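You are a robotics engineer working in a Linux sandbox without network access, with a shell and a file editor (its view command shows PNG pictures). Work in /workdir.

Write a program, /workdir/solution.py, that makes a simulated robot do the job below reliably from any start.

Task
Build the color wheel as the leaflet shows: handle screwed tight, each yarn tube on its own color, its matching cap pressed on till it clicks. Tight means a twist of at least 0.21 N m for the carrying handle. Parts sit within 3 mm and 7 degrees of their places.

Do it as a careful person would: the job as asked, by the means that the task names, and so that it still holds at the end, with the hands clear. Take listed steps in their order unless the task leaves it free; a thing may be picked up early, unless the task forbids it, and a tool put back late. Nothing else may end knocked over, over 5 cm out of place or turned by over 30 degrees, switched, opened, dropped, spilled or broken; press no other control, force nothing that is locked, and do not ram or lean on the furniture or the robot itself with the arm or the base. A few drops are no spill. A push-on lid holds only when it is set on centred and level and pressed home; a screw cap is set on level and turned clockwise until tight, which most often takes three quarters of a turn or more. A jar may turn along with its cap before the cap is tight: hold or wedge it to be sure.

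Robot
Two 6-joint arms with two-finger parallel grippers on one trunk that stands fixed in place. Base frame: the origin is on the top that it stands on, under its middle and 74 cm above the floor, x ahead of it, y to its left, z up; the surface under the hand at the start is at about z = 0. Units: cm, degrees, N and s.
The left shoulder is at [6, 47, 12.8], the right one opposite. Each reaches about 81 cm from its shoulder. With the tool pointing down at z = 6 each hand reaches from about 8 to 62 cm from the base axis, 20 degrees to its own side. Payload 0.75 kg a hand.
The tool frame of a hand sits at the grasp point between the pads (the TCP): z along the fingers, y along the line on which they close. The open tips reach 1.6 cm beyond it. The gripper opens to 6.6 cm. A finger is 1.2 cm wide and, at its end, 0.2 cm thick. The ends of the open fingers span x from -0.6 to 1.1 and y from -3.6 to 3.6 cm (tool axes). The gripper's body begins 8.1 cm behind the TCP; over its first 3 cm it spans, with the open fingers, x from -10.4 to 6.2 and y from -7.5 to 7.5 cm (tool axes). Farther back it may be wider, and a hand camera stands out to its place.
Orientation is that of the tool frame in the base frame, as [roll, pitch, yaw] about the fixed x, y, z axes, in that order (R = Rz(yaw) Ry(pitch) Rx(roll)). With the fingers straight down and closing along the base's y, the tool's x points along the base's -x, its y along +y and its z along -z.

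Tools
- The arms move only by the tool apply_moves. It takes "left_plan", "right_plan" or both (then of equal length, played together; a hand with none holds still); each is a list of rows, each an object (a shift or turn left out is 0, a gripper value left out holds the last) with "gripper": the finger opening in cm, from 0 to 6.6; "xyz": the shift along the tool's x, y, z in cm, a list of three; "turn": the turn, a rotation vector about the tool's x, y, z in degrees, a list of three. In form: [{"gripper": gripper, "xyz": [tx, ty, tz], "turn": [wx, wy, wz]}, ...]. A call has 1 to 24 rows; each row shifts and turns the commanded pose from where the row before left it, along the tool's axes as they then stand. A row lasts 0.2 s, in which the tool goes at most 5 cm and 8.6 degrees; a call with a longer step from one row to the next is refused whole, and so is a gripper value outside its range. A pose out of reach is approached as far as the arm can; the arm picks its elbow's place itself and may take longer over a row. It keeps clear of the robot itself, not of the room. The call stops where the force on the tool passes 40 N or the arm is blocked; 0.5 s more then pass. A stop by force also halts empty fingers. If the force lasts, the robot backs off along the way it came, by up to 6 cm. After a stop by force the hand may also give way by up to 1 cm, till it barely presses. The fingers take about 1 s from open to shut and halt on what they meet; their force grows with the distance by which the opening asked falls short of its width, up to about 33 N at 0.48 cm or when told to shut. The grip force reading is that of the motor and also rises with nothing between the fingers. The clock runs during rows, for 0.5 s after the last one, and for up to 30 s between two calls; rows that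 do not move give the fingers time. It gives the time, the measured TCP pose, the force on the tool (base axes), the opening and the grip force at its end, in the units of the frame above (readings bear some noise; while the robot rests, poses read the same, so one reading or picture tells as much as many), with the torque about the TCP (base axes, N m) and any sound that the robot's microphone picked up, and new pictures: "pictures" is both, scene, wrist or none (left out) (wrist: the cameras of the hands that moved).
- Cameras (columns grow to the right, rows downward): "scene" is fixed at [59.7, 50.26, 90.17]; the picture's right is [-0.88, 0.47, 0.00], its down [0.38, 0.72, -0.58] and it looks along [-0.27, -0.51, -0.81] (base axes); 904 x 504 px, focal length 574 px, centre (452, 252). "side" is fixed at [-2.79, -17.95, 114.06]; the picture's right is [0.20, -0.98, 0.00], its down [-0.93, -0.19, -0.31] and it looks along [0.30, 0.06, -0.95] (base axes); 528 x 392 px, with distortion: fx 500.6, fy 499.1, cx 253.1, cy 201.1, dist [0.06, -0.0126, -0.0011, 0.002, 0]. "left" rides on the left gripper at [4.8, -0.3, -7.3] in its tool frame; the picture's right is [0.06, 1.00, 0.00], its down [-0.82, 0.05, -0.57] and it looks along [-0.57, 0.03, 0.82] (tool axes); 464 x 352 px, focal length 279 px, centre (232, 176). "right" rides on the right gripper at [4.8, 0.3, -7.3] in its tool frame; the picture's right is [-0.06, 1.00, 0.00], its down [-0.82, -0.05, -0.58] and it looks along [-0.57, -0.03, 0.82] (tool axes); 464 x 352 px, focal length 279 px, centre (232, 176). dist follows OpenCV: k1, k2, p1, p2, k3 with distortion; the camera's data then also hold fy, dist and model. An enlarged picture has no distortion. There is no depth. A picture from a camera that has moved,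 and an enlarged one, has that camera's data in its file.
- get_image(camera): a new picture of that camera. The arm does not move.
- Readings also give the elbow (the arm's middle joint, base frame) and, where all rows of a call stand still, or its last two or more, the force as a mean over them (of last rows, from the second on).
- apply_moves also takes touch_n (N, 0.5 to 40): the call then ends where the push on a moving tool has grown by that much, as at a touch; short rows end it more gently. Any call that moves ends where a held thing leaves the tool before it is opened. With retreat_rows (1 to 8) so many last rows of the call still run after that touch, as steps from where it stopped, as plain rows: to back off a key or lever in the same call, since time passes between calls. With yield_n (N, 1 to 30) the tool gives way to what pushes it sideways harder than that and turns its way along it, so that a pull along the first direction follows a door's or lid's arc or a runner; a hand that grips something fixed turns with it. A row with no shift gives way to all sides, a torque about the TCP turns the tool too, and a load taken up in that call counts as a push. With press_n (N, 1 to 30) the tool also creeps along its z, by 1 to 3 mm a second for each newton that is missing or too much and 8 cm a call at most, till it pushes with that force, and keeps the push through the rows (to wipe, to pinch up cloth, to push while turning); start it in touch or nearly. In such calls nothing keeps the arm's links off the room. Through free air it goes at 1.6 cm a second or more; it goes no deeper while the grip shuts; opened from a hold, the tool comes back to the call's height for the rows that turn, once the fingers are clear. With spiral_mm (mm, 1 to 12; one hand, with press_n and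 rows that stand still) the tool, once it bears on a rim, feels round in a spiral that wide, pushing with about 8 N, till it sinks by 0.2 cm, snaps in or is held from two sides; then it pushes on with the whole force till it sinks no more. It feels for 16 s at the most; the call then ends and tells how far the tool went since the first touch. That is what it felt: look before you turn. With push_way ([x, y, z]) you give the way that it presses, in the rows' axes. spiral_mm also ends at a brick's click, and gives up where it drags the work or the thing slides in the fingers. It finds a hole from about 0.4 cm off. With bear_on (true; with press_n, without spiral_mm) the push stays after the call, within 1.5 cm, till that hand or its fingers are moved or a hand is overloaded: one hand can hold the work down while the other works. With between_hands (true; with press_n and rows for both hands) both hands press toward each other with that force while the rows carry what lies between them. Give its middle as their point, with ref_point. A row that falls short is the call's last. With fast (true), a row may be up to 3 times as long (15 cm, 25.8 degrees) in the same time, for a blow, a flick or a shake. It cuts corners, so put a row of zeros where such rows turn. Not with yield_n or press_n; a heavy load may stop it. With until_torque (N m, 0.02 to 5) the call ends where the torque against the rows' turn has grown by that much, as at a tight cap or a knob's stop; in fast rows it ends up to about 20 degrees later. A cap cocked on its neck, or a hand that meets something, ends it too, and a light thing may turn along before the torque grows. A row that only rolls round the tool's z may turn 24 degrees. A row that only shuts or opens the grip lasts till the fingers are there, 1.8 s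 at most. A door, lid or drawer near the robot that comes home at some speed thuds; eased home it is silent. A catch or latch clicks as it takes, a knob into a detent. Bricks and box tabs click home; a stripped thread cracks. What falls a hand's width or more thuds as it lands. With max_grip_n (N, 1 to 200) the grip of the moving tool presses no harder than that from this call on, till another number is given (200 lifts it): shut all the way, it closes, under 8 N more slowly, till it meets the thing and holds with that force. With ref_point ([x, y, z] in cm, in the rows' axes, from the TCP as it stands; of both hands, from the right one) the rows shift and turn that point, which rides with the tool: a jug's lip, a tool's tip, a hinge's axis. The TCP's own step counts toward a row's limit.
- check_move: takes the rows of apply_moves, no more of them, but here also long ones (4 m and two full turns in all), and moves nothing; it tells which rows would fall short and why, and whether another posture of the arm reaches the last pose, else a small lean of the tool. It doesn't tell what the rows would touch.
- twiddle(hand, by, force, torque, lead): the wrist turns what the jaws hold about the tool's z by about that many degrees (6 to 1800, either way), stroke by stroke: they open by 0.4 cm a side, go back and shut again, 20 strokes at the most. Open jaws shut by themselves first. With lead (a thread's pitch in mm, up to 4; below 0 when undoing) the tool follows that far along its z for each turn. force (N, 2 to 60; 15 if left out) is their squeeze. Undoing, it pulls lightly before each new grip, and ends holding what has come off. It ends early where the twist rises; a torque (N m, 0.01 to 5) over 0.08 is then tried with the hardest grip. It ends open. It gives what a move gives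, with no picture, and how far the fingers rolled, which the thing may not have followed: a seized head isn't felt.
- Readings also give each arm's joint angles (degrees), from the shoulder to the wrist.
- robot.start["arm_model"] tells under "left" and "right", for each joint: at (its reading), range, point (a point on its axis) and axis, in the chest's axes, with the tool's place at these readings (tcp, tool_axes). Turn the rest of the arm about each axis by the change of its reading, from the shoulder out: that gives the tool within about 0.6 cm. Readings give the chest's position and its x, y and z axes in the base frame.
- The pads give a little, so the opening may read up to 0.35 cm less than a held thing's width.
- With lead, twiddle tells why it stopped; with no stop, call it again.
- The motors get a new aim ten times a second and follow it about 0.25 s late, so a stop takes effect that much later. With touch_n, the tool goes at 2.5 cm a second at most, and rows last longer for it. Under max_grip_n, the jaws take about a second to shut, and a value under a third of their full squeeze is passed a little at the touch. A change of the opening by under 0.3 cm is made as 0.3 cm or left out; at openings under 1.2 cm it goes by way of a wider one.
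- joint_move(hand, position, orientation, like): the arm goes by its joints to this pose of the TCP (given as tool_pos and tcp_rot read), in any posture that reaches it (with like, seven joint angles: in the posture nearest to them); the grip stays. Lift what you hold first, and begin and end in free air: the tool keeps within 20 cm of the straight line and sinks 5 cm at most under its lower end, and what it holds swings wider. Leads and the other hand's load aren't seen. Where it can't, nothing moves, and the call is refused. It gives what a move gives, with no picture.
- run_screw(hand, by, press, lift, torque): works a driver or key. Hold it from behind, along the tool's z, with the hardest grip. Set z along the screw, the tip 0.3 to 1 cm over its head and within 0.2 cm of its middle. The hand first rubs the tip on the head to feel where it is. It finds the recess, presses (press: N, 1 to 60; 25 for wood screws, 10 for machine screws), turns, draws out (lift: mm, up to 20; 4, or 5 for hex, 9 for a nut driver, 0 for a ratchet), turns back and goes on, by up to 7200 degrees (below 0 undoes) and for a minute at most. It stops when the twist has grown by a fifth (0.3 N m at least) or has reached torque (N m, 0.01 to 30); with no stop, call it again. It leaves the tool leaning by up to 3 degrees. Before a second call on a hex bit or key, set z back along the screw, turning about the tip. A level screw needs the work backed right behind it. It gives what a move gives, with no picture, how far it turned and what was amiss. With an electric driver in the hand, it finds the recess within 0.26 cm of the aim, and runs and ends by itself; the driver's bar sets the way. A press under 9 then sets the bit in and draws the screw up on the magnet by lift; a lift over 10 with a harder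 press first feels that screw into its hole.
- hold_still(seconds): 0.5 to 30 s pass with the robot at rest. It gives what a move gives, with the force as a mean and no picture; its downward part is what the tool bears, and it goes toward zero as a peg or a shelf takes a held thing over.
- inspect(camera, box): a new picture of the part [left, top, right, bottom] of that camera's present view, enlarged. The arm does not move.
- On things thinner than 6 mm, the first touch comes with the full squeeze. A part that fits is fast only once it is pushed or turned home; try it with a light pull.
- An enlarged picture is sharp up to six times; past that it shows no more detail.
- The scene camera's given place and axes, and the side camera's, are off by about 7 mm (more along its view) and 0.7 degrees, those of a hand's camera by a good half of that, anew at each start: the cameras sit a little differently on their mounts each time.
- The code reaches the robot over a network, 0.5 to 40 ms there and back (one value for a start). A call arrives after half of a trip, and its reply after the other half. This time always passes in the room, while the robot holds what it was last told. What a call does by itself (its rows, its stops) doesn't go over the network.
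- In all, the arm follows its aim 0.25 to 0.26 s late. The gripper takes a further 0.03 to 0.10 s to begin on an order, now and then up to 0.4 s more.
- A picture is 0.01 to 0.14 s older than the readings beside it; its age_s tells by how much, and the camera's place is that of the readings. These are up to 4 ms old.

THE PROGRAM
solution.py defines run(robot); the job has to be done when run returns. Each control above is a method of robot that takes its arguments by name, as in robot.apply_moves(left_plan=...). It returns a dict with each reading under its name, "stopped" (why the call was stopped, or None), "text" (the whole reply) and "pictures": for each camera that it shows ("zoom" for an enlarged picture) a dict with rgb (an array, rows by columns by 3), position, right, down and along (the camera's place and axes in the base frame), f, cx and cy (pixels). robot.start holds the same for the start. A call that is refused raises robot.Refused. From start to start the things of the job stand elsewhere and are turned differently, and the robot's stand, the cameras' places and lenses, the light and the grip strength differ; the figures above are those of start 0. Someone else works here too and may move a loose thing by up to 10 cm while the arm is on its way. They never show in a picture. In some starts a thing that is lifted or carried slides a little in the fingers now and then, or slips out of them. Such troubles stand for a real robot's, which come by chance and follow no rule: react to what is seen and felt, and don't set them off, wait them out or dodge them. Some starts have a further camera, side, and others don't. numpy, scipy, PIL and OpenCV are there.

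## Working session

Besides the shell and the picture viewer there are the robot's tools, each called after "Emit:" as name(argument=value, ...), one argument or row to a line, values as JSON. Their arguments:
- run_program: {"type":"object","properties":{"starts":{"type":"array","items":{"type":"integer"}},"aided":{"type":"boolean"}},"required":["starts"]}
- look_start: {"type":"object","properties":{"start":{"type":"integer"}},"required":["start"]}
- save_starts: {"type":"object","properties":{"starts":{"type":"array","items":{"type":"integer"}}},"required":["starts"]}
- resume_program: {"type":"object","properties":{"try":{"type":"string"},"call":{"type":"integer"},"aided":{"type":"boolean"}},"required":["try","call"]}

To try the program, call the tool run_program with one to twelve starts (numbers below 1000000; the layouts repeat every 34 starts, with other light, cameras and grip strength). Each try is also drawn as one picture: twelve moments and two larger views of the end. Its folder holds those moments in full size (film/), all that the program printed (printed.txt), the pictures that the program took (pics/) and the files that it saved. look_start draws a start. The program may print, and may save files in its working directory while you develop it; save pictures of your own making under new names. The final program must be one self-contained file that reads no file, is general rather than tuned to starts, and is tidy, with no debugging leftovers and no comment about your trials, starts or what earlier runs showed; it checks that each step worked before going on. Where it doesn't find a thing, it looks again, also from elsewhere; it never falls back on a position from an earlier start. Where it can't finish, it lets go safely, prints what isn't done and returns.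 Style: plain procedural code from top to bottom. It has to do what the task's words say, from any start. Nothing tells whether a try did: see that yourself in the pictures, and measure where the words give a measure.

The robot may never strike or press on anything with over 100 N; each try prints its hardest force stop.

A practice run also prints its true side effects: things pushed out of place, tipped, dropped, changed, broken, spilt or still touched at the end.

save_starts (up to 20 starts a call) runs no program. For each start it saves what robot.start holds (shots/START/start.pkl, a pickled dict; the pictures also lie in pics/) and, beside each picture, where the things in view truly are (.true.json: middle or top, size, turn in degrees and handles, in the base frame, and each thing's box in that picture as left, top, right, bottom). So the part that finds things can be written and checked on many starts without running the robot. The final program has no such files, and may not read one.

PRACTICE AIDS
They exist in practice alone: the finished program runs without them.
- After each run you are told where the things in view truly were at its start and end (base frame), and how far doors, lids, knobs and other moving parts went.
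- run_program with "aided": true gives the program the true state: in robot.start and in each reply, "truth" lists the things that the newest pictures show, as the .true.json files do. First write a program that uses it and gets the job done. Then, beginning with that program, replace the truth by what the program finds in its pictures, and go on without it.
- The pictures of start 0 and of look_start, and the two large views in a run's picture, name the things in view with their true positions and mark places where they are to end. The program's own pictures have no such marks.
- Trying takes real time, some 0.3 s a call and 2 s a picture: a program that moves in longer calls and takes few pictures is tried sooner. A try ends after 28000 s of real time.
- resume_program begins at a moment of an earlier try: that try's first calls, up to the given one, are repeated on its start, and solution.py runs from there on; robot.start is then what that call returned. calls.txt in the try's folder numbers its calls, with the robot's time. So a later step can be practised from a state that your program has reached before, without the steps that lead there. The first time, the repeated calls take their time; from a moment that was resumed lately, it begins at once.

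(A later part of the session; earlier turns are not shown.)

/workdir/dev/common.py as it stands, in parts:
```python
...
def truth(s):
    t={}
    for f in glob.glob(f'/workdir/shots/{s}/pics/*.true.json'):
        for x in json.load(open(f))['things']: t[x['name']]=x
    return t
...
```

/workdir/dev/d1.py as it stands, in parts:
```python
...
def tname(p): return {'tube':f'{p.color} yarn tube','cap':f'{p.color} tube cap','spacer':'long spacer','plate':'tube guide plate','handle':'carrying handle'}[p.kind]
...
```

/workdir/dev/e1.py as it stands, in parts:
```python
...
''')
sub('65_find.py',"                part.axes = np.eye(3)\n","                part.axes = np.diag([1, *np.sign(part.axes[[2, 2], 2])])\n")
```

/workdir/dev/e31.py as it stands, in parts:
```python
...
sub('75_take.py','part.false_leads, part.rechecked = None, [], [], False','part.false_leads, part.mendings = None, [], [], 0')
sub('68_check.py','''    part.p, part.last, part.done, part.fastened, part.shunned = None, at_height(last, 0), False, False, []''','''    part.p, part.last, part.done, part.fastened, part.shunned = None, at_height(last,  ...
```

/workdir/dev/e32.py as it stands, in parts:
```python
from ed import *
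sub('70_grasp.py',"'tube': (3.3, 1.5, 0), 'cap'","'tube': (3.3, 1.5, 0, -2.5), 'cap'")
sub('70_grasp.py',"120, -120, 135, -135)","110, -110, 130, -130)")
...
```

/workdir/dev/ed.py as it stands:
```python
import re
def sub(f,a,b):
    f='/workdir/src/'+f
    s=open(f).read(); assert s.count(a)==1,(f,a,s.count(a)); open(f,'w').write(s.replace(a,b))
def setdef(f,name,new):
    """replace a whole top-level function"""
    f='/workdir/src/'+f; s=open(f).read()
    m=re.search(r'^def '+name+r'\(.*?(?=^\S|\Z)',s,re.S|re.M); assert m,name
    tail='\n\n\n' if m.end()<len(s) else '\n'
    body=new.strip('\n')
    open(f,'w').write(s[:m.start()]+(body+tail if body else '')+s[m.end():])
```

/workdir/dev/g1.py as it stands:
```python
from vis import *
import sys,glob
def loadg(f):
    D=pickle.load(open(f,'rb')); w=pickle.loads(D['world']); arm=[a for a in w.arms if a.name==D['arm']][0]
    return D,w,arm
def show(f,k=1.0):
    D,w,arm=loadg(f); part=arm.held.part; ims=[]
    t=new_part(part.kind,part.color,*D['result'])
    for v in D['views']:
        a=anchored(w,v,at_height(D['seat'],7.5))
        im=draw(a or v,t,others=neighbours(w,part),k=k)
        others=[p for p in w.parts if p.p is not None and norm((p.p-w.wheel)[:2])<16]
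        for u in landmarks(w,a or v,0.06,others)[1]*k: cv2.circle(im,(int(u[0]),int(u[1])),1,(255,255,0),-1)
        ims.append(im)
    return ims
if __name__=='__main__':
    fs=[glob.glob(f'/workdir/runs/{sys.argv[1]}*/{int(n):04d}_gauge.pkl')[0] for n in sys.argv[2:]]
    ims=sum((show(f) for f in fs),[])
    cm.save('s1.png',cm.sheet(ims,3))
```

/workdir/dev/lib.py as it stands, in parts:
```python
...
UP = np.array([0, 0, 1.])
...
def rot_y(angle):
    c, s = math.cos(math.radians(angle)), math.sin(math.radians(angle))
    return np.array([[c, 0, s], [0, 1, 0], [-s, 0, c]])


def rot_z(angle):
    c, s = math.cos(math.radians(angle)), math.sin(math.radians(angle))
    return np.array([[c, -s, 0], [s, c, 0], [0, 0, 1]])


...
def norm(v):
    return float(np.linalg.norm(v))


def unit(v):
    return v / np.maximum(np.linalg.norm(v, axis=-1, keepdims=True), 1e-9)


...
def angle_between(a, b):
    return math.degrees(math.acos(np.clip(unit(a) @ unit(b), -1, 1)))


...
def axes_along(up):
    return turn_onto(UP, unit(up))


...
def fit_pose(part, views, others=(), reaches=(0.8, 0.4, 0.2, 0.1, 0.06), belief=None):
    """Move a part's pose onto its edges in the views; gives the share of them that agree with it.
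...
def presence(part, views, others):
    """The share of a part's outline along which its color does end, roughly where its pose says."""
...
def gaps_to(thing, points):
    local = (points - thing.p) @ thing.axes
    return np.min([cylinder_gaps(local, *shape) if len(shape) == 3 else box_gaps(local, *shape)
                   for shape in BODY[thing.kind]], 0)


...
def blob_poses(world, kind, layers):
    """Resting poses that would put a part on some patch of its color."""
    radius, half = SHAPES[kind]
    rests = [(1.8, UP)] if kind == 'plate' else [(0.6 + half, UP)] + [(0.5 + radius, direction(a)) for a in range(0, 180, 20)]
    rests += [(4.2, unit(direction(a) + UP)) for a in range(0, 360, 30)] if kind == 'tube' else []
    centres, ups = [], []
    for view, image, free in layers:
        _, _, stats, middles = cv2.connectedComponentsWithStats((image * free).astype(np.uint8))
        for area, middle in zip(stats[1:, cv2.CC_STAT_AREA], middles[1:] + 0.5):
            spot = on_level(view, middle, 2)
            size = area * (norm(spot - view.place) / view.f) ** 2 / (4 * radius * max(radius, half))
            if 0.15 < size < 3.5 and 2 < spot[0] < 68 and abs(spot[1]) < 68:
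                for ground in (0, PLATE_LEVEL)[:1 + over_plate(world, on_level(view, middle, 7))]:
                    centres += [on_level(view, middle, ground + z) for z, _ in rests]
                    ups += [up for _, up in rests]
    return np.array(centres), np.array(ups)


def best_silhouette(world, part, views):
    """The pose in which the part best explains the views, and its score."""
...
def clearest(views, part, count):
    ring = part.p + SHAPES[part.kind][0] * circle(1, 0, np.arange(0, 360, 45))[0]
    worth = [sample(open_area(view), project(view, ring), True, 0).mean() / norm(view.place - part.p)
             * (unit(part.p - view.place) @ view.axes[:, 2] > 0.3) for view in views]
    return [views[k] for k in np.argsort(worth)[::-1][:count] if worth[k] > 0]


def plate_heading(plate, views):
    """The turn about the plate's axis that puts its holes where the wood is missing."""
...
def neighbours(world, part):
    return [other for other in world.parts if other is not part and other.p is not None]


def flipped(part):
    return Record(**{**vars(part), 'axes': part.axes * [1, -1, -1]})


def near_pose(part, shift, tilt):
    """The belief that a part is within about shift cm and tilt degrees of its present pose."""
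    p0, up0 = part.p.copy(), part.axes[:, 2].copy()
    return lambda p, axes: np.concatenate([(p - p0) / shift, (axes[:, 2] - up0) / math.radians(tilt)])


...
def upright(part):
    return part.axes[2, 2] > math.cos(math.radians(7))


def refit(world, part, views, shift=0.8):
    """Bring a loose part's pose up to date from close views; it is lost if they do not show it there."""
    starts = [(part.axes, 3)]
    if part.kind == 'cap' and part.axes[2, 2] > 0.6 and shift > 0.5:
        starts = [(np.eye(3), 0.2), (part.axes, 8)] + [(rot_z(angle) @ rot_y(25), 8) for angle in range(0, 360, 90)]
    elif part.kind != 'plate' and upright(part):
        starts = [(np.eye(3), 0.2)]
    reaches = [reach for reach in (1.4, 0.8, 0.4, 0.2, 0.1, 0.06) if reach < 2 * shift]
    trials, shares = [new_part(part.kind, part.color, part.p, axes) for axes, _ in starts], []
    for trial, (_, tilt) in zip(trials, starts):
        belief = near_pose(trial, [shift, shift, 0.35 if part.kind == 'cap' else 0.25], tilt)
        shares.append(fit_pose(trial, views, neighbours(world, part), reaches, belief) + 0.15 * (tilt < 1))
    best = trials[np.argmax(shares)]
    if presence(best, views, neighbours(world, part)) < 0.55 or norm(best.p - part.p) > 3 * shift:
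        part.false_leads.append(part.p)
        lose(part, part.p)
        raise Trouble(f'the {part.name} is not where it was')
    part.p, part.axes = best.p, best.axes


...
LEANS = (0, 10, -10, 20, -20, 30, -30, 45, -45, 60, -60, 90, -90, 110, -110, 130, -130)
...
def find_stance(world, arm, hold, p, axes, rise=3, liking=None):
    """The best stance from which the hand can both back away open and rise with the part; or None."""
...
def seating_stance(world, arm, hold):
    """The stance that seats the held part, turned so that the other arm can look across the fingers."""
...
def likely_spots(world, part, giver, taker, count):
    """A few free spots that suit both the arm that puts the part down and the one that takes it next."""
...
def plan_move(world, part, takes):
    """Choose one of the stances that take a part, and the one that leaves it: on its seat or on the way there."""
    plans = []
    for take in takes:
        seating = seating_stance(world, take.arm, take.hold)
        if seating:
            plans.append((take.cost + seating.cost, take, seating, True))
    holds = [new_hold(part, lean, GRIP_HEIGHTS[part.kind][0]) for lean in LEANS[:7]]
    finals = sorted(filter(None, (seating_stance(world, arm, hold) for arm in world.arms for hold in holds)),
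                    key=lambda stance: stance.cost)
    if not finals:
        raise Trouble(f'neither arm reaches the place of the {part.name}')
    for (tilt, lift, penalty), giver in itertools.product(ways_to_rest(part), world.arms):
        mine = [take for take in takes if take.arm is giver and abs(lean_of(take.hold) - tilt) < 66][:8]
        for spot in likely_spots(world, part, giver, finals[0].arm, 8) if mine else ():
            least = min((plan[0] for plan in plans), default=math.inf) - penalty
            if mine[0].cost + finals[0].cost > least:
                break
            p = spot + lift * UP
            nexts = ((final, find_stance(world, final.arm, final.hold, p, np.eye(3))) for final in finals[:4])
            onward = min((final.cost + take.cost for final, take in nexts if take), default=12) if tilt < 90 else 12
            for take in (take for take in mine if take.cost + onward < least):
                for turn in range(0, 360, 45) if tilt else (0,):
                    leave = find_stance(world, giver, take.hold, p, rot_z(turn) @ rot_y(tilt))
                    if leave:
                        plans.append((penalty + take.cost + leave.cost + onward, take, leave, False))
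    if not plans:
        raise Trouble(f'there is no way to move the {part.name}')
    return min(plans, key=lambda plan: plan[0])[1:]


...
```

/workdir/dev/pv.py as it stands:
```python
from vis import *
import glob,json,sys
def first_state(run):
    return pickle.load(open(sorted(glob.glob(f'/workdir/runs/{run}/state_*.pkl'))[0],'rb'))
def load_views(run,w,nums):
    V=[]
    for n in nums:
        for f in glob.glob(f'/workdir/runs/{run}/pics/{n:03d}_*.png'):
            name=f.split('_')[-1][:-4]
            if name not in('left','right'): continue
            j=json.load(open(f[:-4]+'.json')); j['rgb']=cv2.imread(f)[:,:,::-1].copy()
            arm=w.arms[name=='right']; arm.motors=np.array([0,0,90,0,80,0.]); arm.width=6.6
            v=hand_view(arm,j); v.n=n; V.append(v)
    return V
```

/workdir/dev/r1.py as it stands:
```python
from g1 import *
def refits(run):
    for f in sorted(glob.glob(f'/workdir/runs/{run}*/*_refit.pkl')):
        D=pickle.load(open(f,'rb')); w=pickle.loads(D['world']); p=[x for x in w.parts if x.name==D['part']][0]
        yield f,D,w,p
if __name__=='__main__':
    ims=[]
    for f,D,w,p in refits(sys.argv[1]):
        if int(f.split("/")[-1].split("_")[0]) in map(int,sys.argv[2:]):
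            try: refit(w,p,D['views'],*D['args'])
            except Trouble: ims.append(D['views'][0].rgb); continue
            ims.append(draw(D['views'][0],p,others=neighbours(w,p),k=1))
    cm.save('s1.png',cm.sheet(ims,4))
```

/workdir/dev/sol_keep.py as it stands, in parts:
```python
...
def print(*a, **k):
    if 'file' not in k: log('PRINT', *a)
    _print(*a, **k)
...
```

```bash
cd /workdir/dev; cat > t48.py <<'E'
from r1 import *
from d1 import tname
def over(w,p):
    B=min((f for f in w.fixtures if f.kind=='board'),key=lambda f:norm(f.p-p)); l=(p-B.p)@B.axes
    o=np.abs(l[:2])-[13.5,13.9]; return o.max(),o.min()
R=[]
for run in ('026','028','029','032'):
  for f,D,w,p in refits(run):
    if p.kind!='cap' or D['args'] or '029_start1/07' in f and int(f[-14:-10])>745: continue
    t=D['truth'].get(tname(p)); o0=over(w,p.p)
    try: refit(w,p,D['views'])
    except Trouble: continue
    o=over(w,p.p)
    if -1<o[0]<2.6 or t['tilt']>3 or not upright(p): R.append((o[0],o0[0],o[1],t['tilt'],angle_between(p.axes[:,2],UP),p.p[2],f[14:-10]))
for r in sorted(R): print('over %.2f first %.2f other %.1f true %d est %.0f z %.2f %s'%r)
E
python t48.py
```

```text
over -1.70 first -1.52 other -1.9 true 0 est 22 z 1.87 028_start2/0608
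over -1.68 first -1.70 other -1.7 true 0 est 24 z 1.86 028_start2/0610
over -1.37 first -1.41 other -10.6 true 0 est 12 z 1.52 026_start8/057
over -0.98 first -0.88 other -9.4 true 0 est 0 z 1.44 032_start130/0798
over -0.97 first -0.89 other -6.2 true 0 est 0 z 1.46 029_start3/0876
over -0.95 first -0.85 other -11.3 true 0 est 0 z 1.53 029_start3/0739
over -0.89 first -0.92 other -3.0 true 0 est 0 z 1.46 032_start130/0666
over -0.86 first -0.50 other -9.8 true 0 est 0 z 1.35 026_start8/066
over -0.85 first -0.80 other -5.7 true 0 est 0 z 1.36 028_start4/0515
over -0.82 first -0.74 other -1.1 true 0 est 0 z 1.32 032_start130/0940
over -0.80 first -0.81 other -2.4 true 0 est 0 z 1.44 028_start4/0701
over -0.73 first -0.79 other -7.8 true 0 est 0 z 1.39 032_start130/0903
over -0.71 first -0.71 other -8.9 true 0 est 0 z 1.38 029_start0/0638
over -0.67 first -0.70 other -2.6 true 0 est 0 z 1.43 032_start108/0624
over -0.61 first -0.62 other -7.5 true 0 est 0 z 1.43 028_start9/0866
over -0.60 first -0.44 other -10.5 true 0 est 0 z 1.45 029_start16/0759
over -0.54 first -0.42 other -4.5 true 0 est 0 z 1.31 028_start9/0534
over -0.46 first -0.39 other -4.7 true 0 est 0 z 1.57 032_start122/0650
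over -0.40 first -0.44 other -11.5 true 0 est 0 z 1.37 029_start16/0611
over -0.39 first -0.48 other -9.8 true 0 est 0 z 1.43 029_start0/0603
over -0.30 first -0.19 other -8.3 true 0 est 0 z 1.40 029_start3/0642
over -0.27 first -0.28 other -0.3 true 23 est 0 z 1.33 028_start9/0575
over -0.26 first -0.17 other -8.9 true 0 est 0 z 1.41 028_start4/0559
over -0.23 first -0.13 other -8.0 true 0 est 0 z 1.39 028_start4/0652
over -0.19 first -0.21 other -4.8 true 0 est 0 z 1.30 029_start1/0614
over -0.14 first -0.23 other -8.0 true 0 est 0 z 1.35 028_start4/0654
over -0.03 first -0.04 other -0.5 true 24 est 0 z 1.25 032_start108/0736
over 0.09 first 0.17 other -0.7 true 23 est 12 z 1.01 029_start16/0830
over 0.09 first 0.14 other -7.5 true 0 est 0 z 1.49 029_start3/0678
over 0.30 first 0.30 other 0.0 true 19 est 18 z 1.13 028_start9/0765
over 0.53 first 0.80 other -1.6 true 26 est 0 z 1.79 028_start4/0606
over 0.55 first 0.71 other -11.5 true 30 est 30 z 1.28 032_start122/0684
over 0.56 first 0.73 other -6.9 true 28 est 20 z 1.64 032_start112/0780
over 0.57 first 0.58 other -4.6 true 29 est 29 z 1.21 028_start2/0749
over 0.57 first 0.76 other -6.7 true 28 est 28 z 1.35 032_start112/0784
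over 0.61 first 0.57 other -4.5 true 29 est 22 z 1.18 028_start2/0751
over 0.63 first 0.80 other -1.6 true 26 est 26 z 1.15 028_start4/0618
over 0.64 first 0.57 other -6.8 true 28 est 23 z 1.18 032_start112/0786
over 0.65 first 0.63 other -0.3 true 19 est 18 z 1.36 032_start109/0715
over 0.67 first 0.78 other -2.6 true 25 est 16 z 1.18 029_start0/0774
over 0.67 first 0.55 other -11.4 true 30 est 29 z 1.20 032_start122/0686
over 0.73 first 0.74 other -1.7 true 26 est 0 z 1.43 028_start4/0610
over 0.74 first 0.53 other -1.6 true 26 est 25 z 1.21 028_start4/0608
over 0.74 first 0.79 other -1.6 true 26 est 0 z 1.12 028_start4/0614
over 0.76 first 0.56 other -6.7 true 28 est 0 z 1.54 032_start112/0782
over 0.77 first 0.77 other -3.9 true 28 est 26 z 1.11 029_start16/0566
over 0.77 first 0.82 other -3.9 true 28 est 27 z 1.12 029_start16/0564
over 0.78 first 1.05 other -1.8 true 21 est 0 z 1.06 028_start2/0924
over 0.79 first 0.73 other -1.6 true 26 est 26 z 1.13 028_start4/0612
over 0.80 first 0.74 other -1.6 true 26 est 25 z 1.08 028_start4/0616
over 0.80 first 0.72 other -9.6 true 25 est 25 z 1.28 032_start108/0700
over 0.81 first 0.95 other -1.7 true 21 est 28 z 1.02 028_start2/0928
over 0.90 first 0.81 other -1.7 true 21 est 24 z 1.08 028_start2/0930
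over 0.94 first 0.96 other -11.0 true 21 est 22 z 1.18 032_start122/0614
over 0.95 first 0.78 other -1.8 true 21 est 13 z 0.94 028_start2/0926
over 0.98 first 1.11 other -2.0 true 22 est 23 z 1.02 029_start1/0742
over 1.00 first 1.02 other -1.9 true 22 est 24 z 1.04 029_start1/0802
over 1.04 first 1.13 other -2.0 true 22 est 22 z 0.92 029_start1/0811
over 1.04 first 1.12 other -13.2 true 21 est 24 z 1.09 032_start130/0866
over 1.05 first 1.10 other -13.2 true 21 est 0 z 0.70 032_start130/0862
over 1.06 first 1.10 other -13.2 true 21 est 0 z 0.71 032_start130/0858
over 1.10 first 1.22 other -1.9 true 22 est 22 z 0.98 029_start1/0735
over 1.10 first 1.06 other -13.2 true 21 est 21 z 0.99 032_start130/0860
over 1.10 first 1.25 other -13.2 true 21 est 20 z 1.00 032_start130/0856
over 1.12 first 1.05 other -13.2 true 21 est 20 z 0.98 032_start130/0864
over 1.13 first 0.99 other -1.8 true 22 est 0 z 0.65 029_start1/0809
over 1.18 first 1.11 other -7.3 true 20 est 18 z 1.26 032_start109/0667
over 1.20 first 1.19 other 0.0 true 17 est 17 z 0.99 026_start8/050
over 1.23 first 1.25 other 0.9 true 16 est 0 z 1.00 032_start122/0795
over 1.25 first 1.12 other -13.2 true 21 est 0 z 1.02 032_start130/0854
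over 1.25 first 1.20 other 0.9 true 16 est 0 z 1.14 032_start122/0793
over 1.28 first 1.11 other 0.0 true 17 est 0 z 1.16 026_start8/051
```

```bash
cd /workdir/dev; cat > e33.py <<'E'
from ed import *
sub('70_grasp.py','''        for spot in likely_spots(world, part, giver, finals[0].arm, 8) if mine else ():
            least = min((plan[0] for plan in plans), default=math.inf) - penalty
            if mine[0].cost + finals[0].cost > least:
                break
            p = spot + lift * UP
            nexts = ((final, find_stance(world, final.arm, final.hold, p, np.eye(3))) for final in finals[:4])
            onward = min((final.cost + take.cost for final, take in nexts if take), default=12) if tilt < 90 else 12
            for take in (take for take in mine if take.cost + onward < least):
                for turn in range(0, 360, 45) if tilt else (0,):
                    leave = find_stance(world, giver, take.hold, p, rot_z(turn) @ rot_y(tilt))
                    if leave:
                        plans.append((penalty + take.cost + leave.cost + onward, take, leave, False))
''','''        nexts = finals[:4] if tilt < 90 else [Record(arm=giver, hold=hold, cost=3) for hold in holds[9:11]]
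        spots = likely_spots(world, part, giver, nexts[0].arm, 8) if mine else ()
        for spot, turn in itertools.product(spots, range(0, 360, 45) if tilt else (0,)):
            least = min((plan[0] for plan in plans), default=math.inf) - penalty
            if mine[0].cost + nexts[0].cost > least:
                break
            p, rest = spot + lift * UP, rot_z(turn) @ rot_y(tilt)
            retakes = ((after, find_stance(world, after.arm, after.hold, p, rest)) for after in nexts)
            onward = min((after.cost + retake.cost for after, retake in retakes if retake), default=12)
            for take in (take for take in mine if take.cost + onward < least):
                leave = find_stance(world, giver, take.hold, p, rest)
                if leave:
                    plans.append((penalty + take.cost + leave.cost + onward, take, leave, False))
''')
sub('70_grasp.py','''GRIP_HEIGHTS[part.kind][0]) for lean in LEANS[:7]]
    finals = sorted(filter(None, (seating_stance(world, arm, hold) for arm in world.arms for hold in holds)),''','''GRIP_HEIGHTS[part.kind][0]) for lean in LEANS]
    finals = sorted(filter(None, (seating_stance(world, arm, hold) for arm in world.arms for hold in holds[:7])),''')
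sub('65_find.py','if 0.15 < size < 3.5 and 2 < spot[0] < 68 and abs(spot[1]) < 68:','if 0.15 < size < 3.5 and 2 < spot[0] < 68 and -68 < spot[1] < 63 - radius:')
setdef('65_find.py','detect','''def resting_axes(world, cap):
    """How a cap with its top up rests where it is: flat, or tipped outward over the rim of a board."""
    for board in (thing for thing in world.fixtures if thing.kind == 'board'):
        local = ((cap.p - board.p) @ board.axes)[:2]
        beyond = np.maximum(np.abs(local) - [12, 12.4], 0)
        if 1.75 < norm(beyond) < 3.5:
            outward = board.axes[:, :2] @ (unit(beyond) * np.sign(local))
            return axes_along(UP + outward * np.interp(norm(beyond), (2, 3), (0.55, 0.32)))
    return np.eye(3)


def confirmed(world, guess, views):
    """The guessed part, fitted to the clearest views; None if they do not bear it out."""
    clear, others = clearest(views, guess, 5), neighbours(world, guess)
    if guess.kind == 'plate':
        guess.axes = guess.axes @ rot_z(plate_heading(guess, clear))
    trials = [Record(**vars(guess))] + [flipped(guess)] * (guess.kind == 'handle')
    shares = [fit_pose(trial, clear, others, (0.8, 0.4, 0.2), near_pose(trial, 1, 12)) for trial in trials]
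    best = trials[np.argmax(shares)]
    if max(shares) < 0.2 or presence(best, clear, others) < 0.25:
        return None
    if best.kind == 'cap' and best.axes[2, 2] > 0.6:
        best.axes = resting_axes(world, best)
    elif best.kind != 'plate' and abs(best.axes[2, 2]) > 0.93:
        best.axes = np.diag([1, *np.sign(best.axes[[2, 2], 2])])
    return best


def detect(world, parts, views):
    """Look for parts all over the views; those that are found get their poses, the surest first."""
    for part in parts:
        part.p, part.oriented = None, False
    pending = {part.name: (part, *best_silhouette(world, part, views)) for part in parts}
    for _ in range(len(parts) + 6):
        part, guess, score = max(pending.values(), key=lambda entry: entry[2], default=(None, None, 0))
        if score < 0.3:
            return
        found = confirmed(world, guess, views)
        if found:
            part.p, part.axes = found.p, found.axes
            del pending[part.name]
        else:
            part.false_leads.append(guess.p)
        for other, rival, _ in list(pending.values()):
            if other is part or found and rival and other.color == part.color and gaps_to(part, rival.p) < 2.5:
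                pending[other.name] = (other, *best_silhouette(world, other, views))
''')
sub('68_check.py','''        starts = [(np.eye(3), 0.2), (part.axes, 8)] + [(rot_z(angle) @ rot_y(25), 8) for angle in range(0, 360, 90)]
''','''        rest = resting_axes(world, part)
        starts = [(rest, 0.2 if rest[2, 2] == 1 else 3), (np.eye(3), 0.2)]
        starts += [(rot_z(angle) @ rot_y(25), 8) for angle in range(0, 360, 90)]
''')
sub('68_check.py','''reaches, belief) + 0.15 * (tilt < 1))
    best = trials[np.argmax(shares)]''','''reaches, belief))
    best = trials[0 if shares[0] > max(shares) - 0.25 else np.argmax(shares)]''')
E
python e33.py; python build.py; python t48.py | awk '{d=$8-$10; if (d<0) d=-d; if (d>6) print}'; cat > t49.py <<'E'
from pv import *
from d1 import tname
import lib,time,re
_p=lib.presence; S={}
def pr(p,*a): r=_p(*a); S.setdefault(p.name,[]).append(round(float(r),2)); return r
lib.presence=pr
for d in sorted(glob.glob('/workdir/runs/'+sys.argv[1])):
    run=d[14:]; w=first_state(run); n0=int(sorted(glob.glob(d+'/state_*.pkl'))[0][-8:-4]); V=load_views(run,w,range(2,min(n0,62)+1))
    T=cm.truth(int(run.split('start')[1])%34); S.clear(); t=time.time()
    for p in w.parts: p.false_leads=[]
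    detect(w,w.parts,V); o=[]
    E={p.name:p.p-T[tname(p)]['centre'] for p in w.parts if p.p is not None and tname(p) in T}; m=np.median(list(E.values()),0)
    for p in w.parts:
        if p.p is None: o.append(f'{p.name} MISSING {S.get(p.name)}'); continue
        if tname(p) not in T: continue
        tilt=angle_between(p.axes[:,2],UP); tt=T[tname(p)]['tilt']; dt=min(abs(tilt-tt),abs(180-tilt-tt))
        if norm(E[p.name]-m)>0.9 or dt>9 or len(S[p.name])>1 or S[p.name][-1]<0.5: o.append(f'{p.name} e{E[p.name]-m} {tilt:.0f}/{tt} {S[p.name]}')
    print(run,len(V),f'{time.time()-t:.1f}s',*o,sep=' | ',flush=True)
E
export OMP_NUM_THREADS=1; (python t49.py '032*' > s_a.txt & python t49.py '02[89]*' > s_b.txt; wait); cat s_a.txt s_b.txt
```

```text
over -0.27 first -0.28 other -0.3 true 23 est 0 z 1.33 028_start9/0575
over 1.23 first 1.25 other 0.9 true 16 est 0 z 1.00 032_start122/0795
over 1.25 first 1.20 other 0.9 true 16 est 0 z 1.14 032_start122/0793
over 1.28 first 1.11 other 0.0 true 17 est 0 z 1.16 026_start8/051Traceback (most recent call last):
  File "/workdir/dev/t49.py", line 11, in <module>
    detect(w,w.parts,V); o=[]
    ~~~~~~^^^^^^^^^^^^^
  File "/workdir/dev/lib.py", line 1332, in detect
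    found = confirmed(world, guess, views)
  File "/workdir/dev/lib.py", line 1314, in confirmed
    if max(shares) < 0.2 or presence(best, clear, others) < 0.25:
                            ~~~~~~~~^^^^^^^^^^^^^^^^^^^^^
  File "/workdir/dev/t49.py", line 5, in pr
    def pr(p,*a): r=_p(*a); S.setdefault(p.name,[]).append(round(float(r),2)); return r
                    ~~^^^^
TypeError: presence() missing 1 required positional argument: 'others'
Traceback (most recent call last):
  File "/workdir/dev/t49.py", line 11, in <module>
    detect(w,w.parts,V); o=[]
    ~~~~~~^^^^^^^^^^^^^
  File "/workdir/dev/lib.py", line 1332, in detect
    found = confirmed(world, guess, views)
  File "/workdir/dev/lib.py", line 1314, in confirmed
    if max(shares) < 0.2 or presence(best, clear, others) < 0.25:
                            ~~~~~~~~^^^^^^^^^^^^^^^^^^^^^
  File "/workdir/dev/t49.py", line 5, in pr
    def pr(p,*a): r=_p(*a); S.setdefault(p.name,[]).append(round(float(r),2)); return r
                    ~~^^^^
TypeError: presence() missing 1 required positional argument: 'others'
```

```bash
cd /workdir; ls; ls src dev | head -120; wc -l src/*; cat dev/t49.py
```

```text
dev
pics
runs
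shots
solution.py
src
src_bak1
start0
view
dev:
__pycache__
build.py
c1.py
cal0.pkl
cal1.py
cal2.py
cal3.py
cal4.py
caps.pkl
cfg.json
common.py
ctx.sh
d1.py
e1.py
e2.py
e3.py
e30.py
e31.py
e32.py
e33.py
e4.py
ed.py
ends.pkl
f1.py
f2.py
fake.py
fr.py
g1.py
g2.py
g3.py
g4.py
g5.py
g6.py
g7.py
j1.py
j2.py
kin0.py
l1.py
lg.sh
lib.py
m.py
m1.py
m2.py
p1.py
p2.py
pnp0.py
pv.py
r1.py
r2.py
r3.py
res.py
s1.py
s2.py
s_a.txt
s_b.txt
sh.py
sh2.py
sol_keep.py
syn.py
t1.py
t2.py
t3.py
t40.py
t41.py
t42.py
t43.py
t44.py
t45.py
t46.py
t47.py
t48.py
t49.py
tail.py
v1.py
v2.pkl
v2.py
v3.py
v4.py
vis.py
w1.py
worlds.pkl
xp.py

src:
10_geom.py
20_motion.py
30_camera.py
40_wheel.py
50_parts.py
55_room.py
60_start.py
65_find.py
68_check.py
70_grasp.py
75_take.py
80_gauge.py
90_steps.py
   149 src/10_geom.py
   167 src/20_motion.py
   130 src/30_camera.py
   128 src/40_wheel.py
   204 src/50_parts.py
   192 src/55_room.py
   122 src/60_start.py
   248 src/65_find.py
   156 src/68_check.py
   178 src/70_grasp.py
   100 src/75_take.py
   176 src/80_gauge.py
   321 src/90_steps.py
  2271 total
from pv import *
from d1 import tname
import lib,time,re
_p=lib.presence; S={}
def pr(p,*a): r=_p(*a); S.setdefault(p.name,[]).append(round(float(r),2)); return r
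lib.presence=pr
for d in sorted(glob.glob('/workdir/runs/'+sys.argv[1])):
    run=d[14:]; w=first_state(run); n0=int(sorted(glob.glob(d+'/state_*.pkl'))[0][-8:-4]); V=load_views(run,w,range(2,min(n0,62)+1))
    T=cm.truth(int(run.split('start')[1])%34); S.clear(); t=time.time()
    for p in w.parts: p.false_leads=[]
    detect(w,w.parts,V); o=[]
    E={p.name:p.p-T[tname(p)]['centre'] for p in w.parts if p.p is not None and tname(p) in T}; m=np.median(list(E.values()),0)
    for p in w.parts:
        if p.p is None: o.append(f'{p.name} MISSING {S.get(p.name)}'); continue
        if tname(p) not in T: continue
        tilt=angle_between(p.axes[:,2],UP); tt=T[tname(p)]['tilt']; dt=min(abs(tilt-tt),abs(180-tilt-tt))
        if norm(E[p.name]-m)>0.9 or dt>9 or len(S[p.name])>1 or S[p.name][-1]<0.5: o.append(f'{p.name} e{E[p.name]-m} {tilt:.0f}/{tt} {S[p.name]}')
    print(run,len(V),f'{time.time()-t:.1f}s',*o,sep=' | ',flush=True)
```

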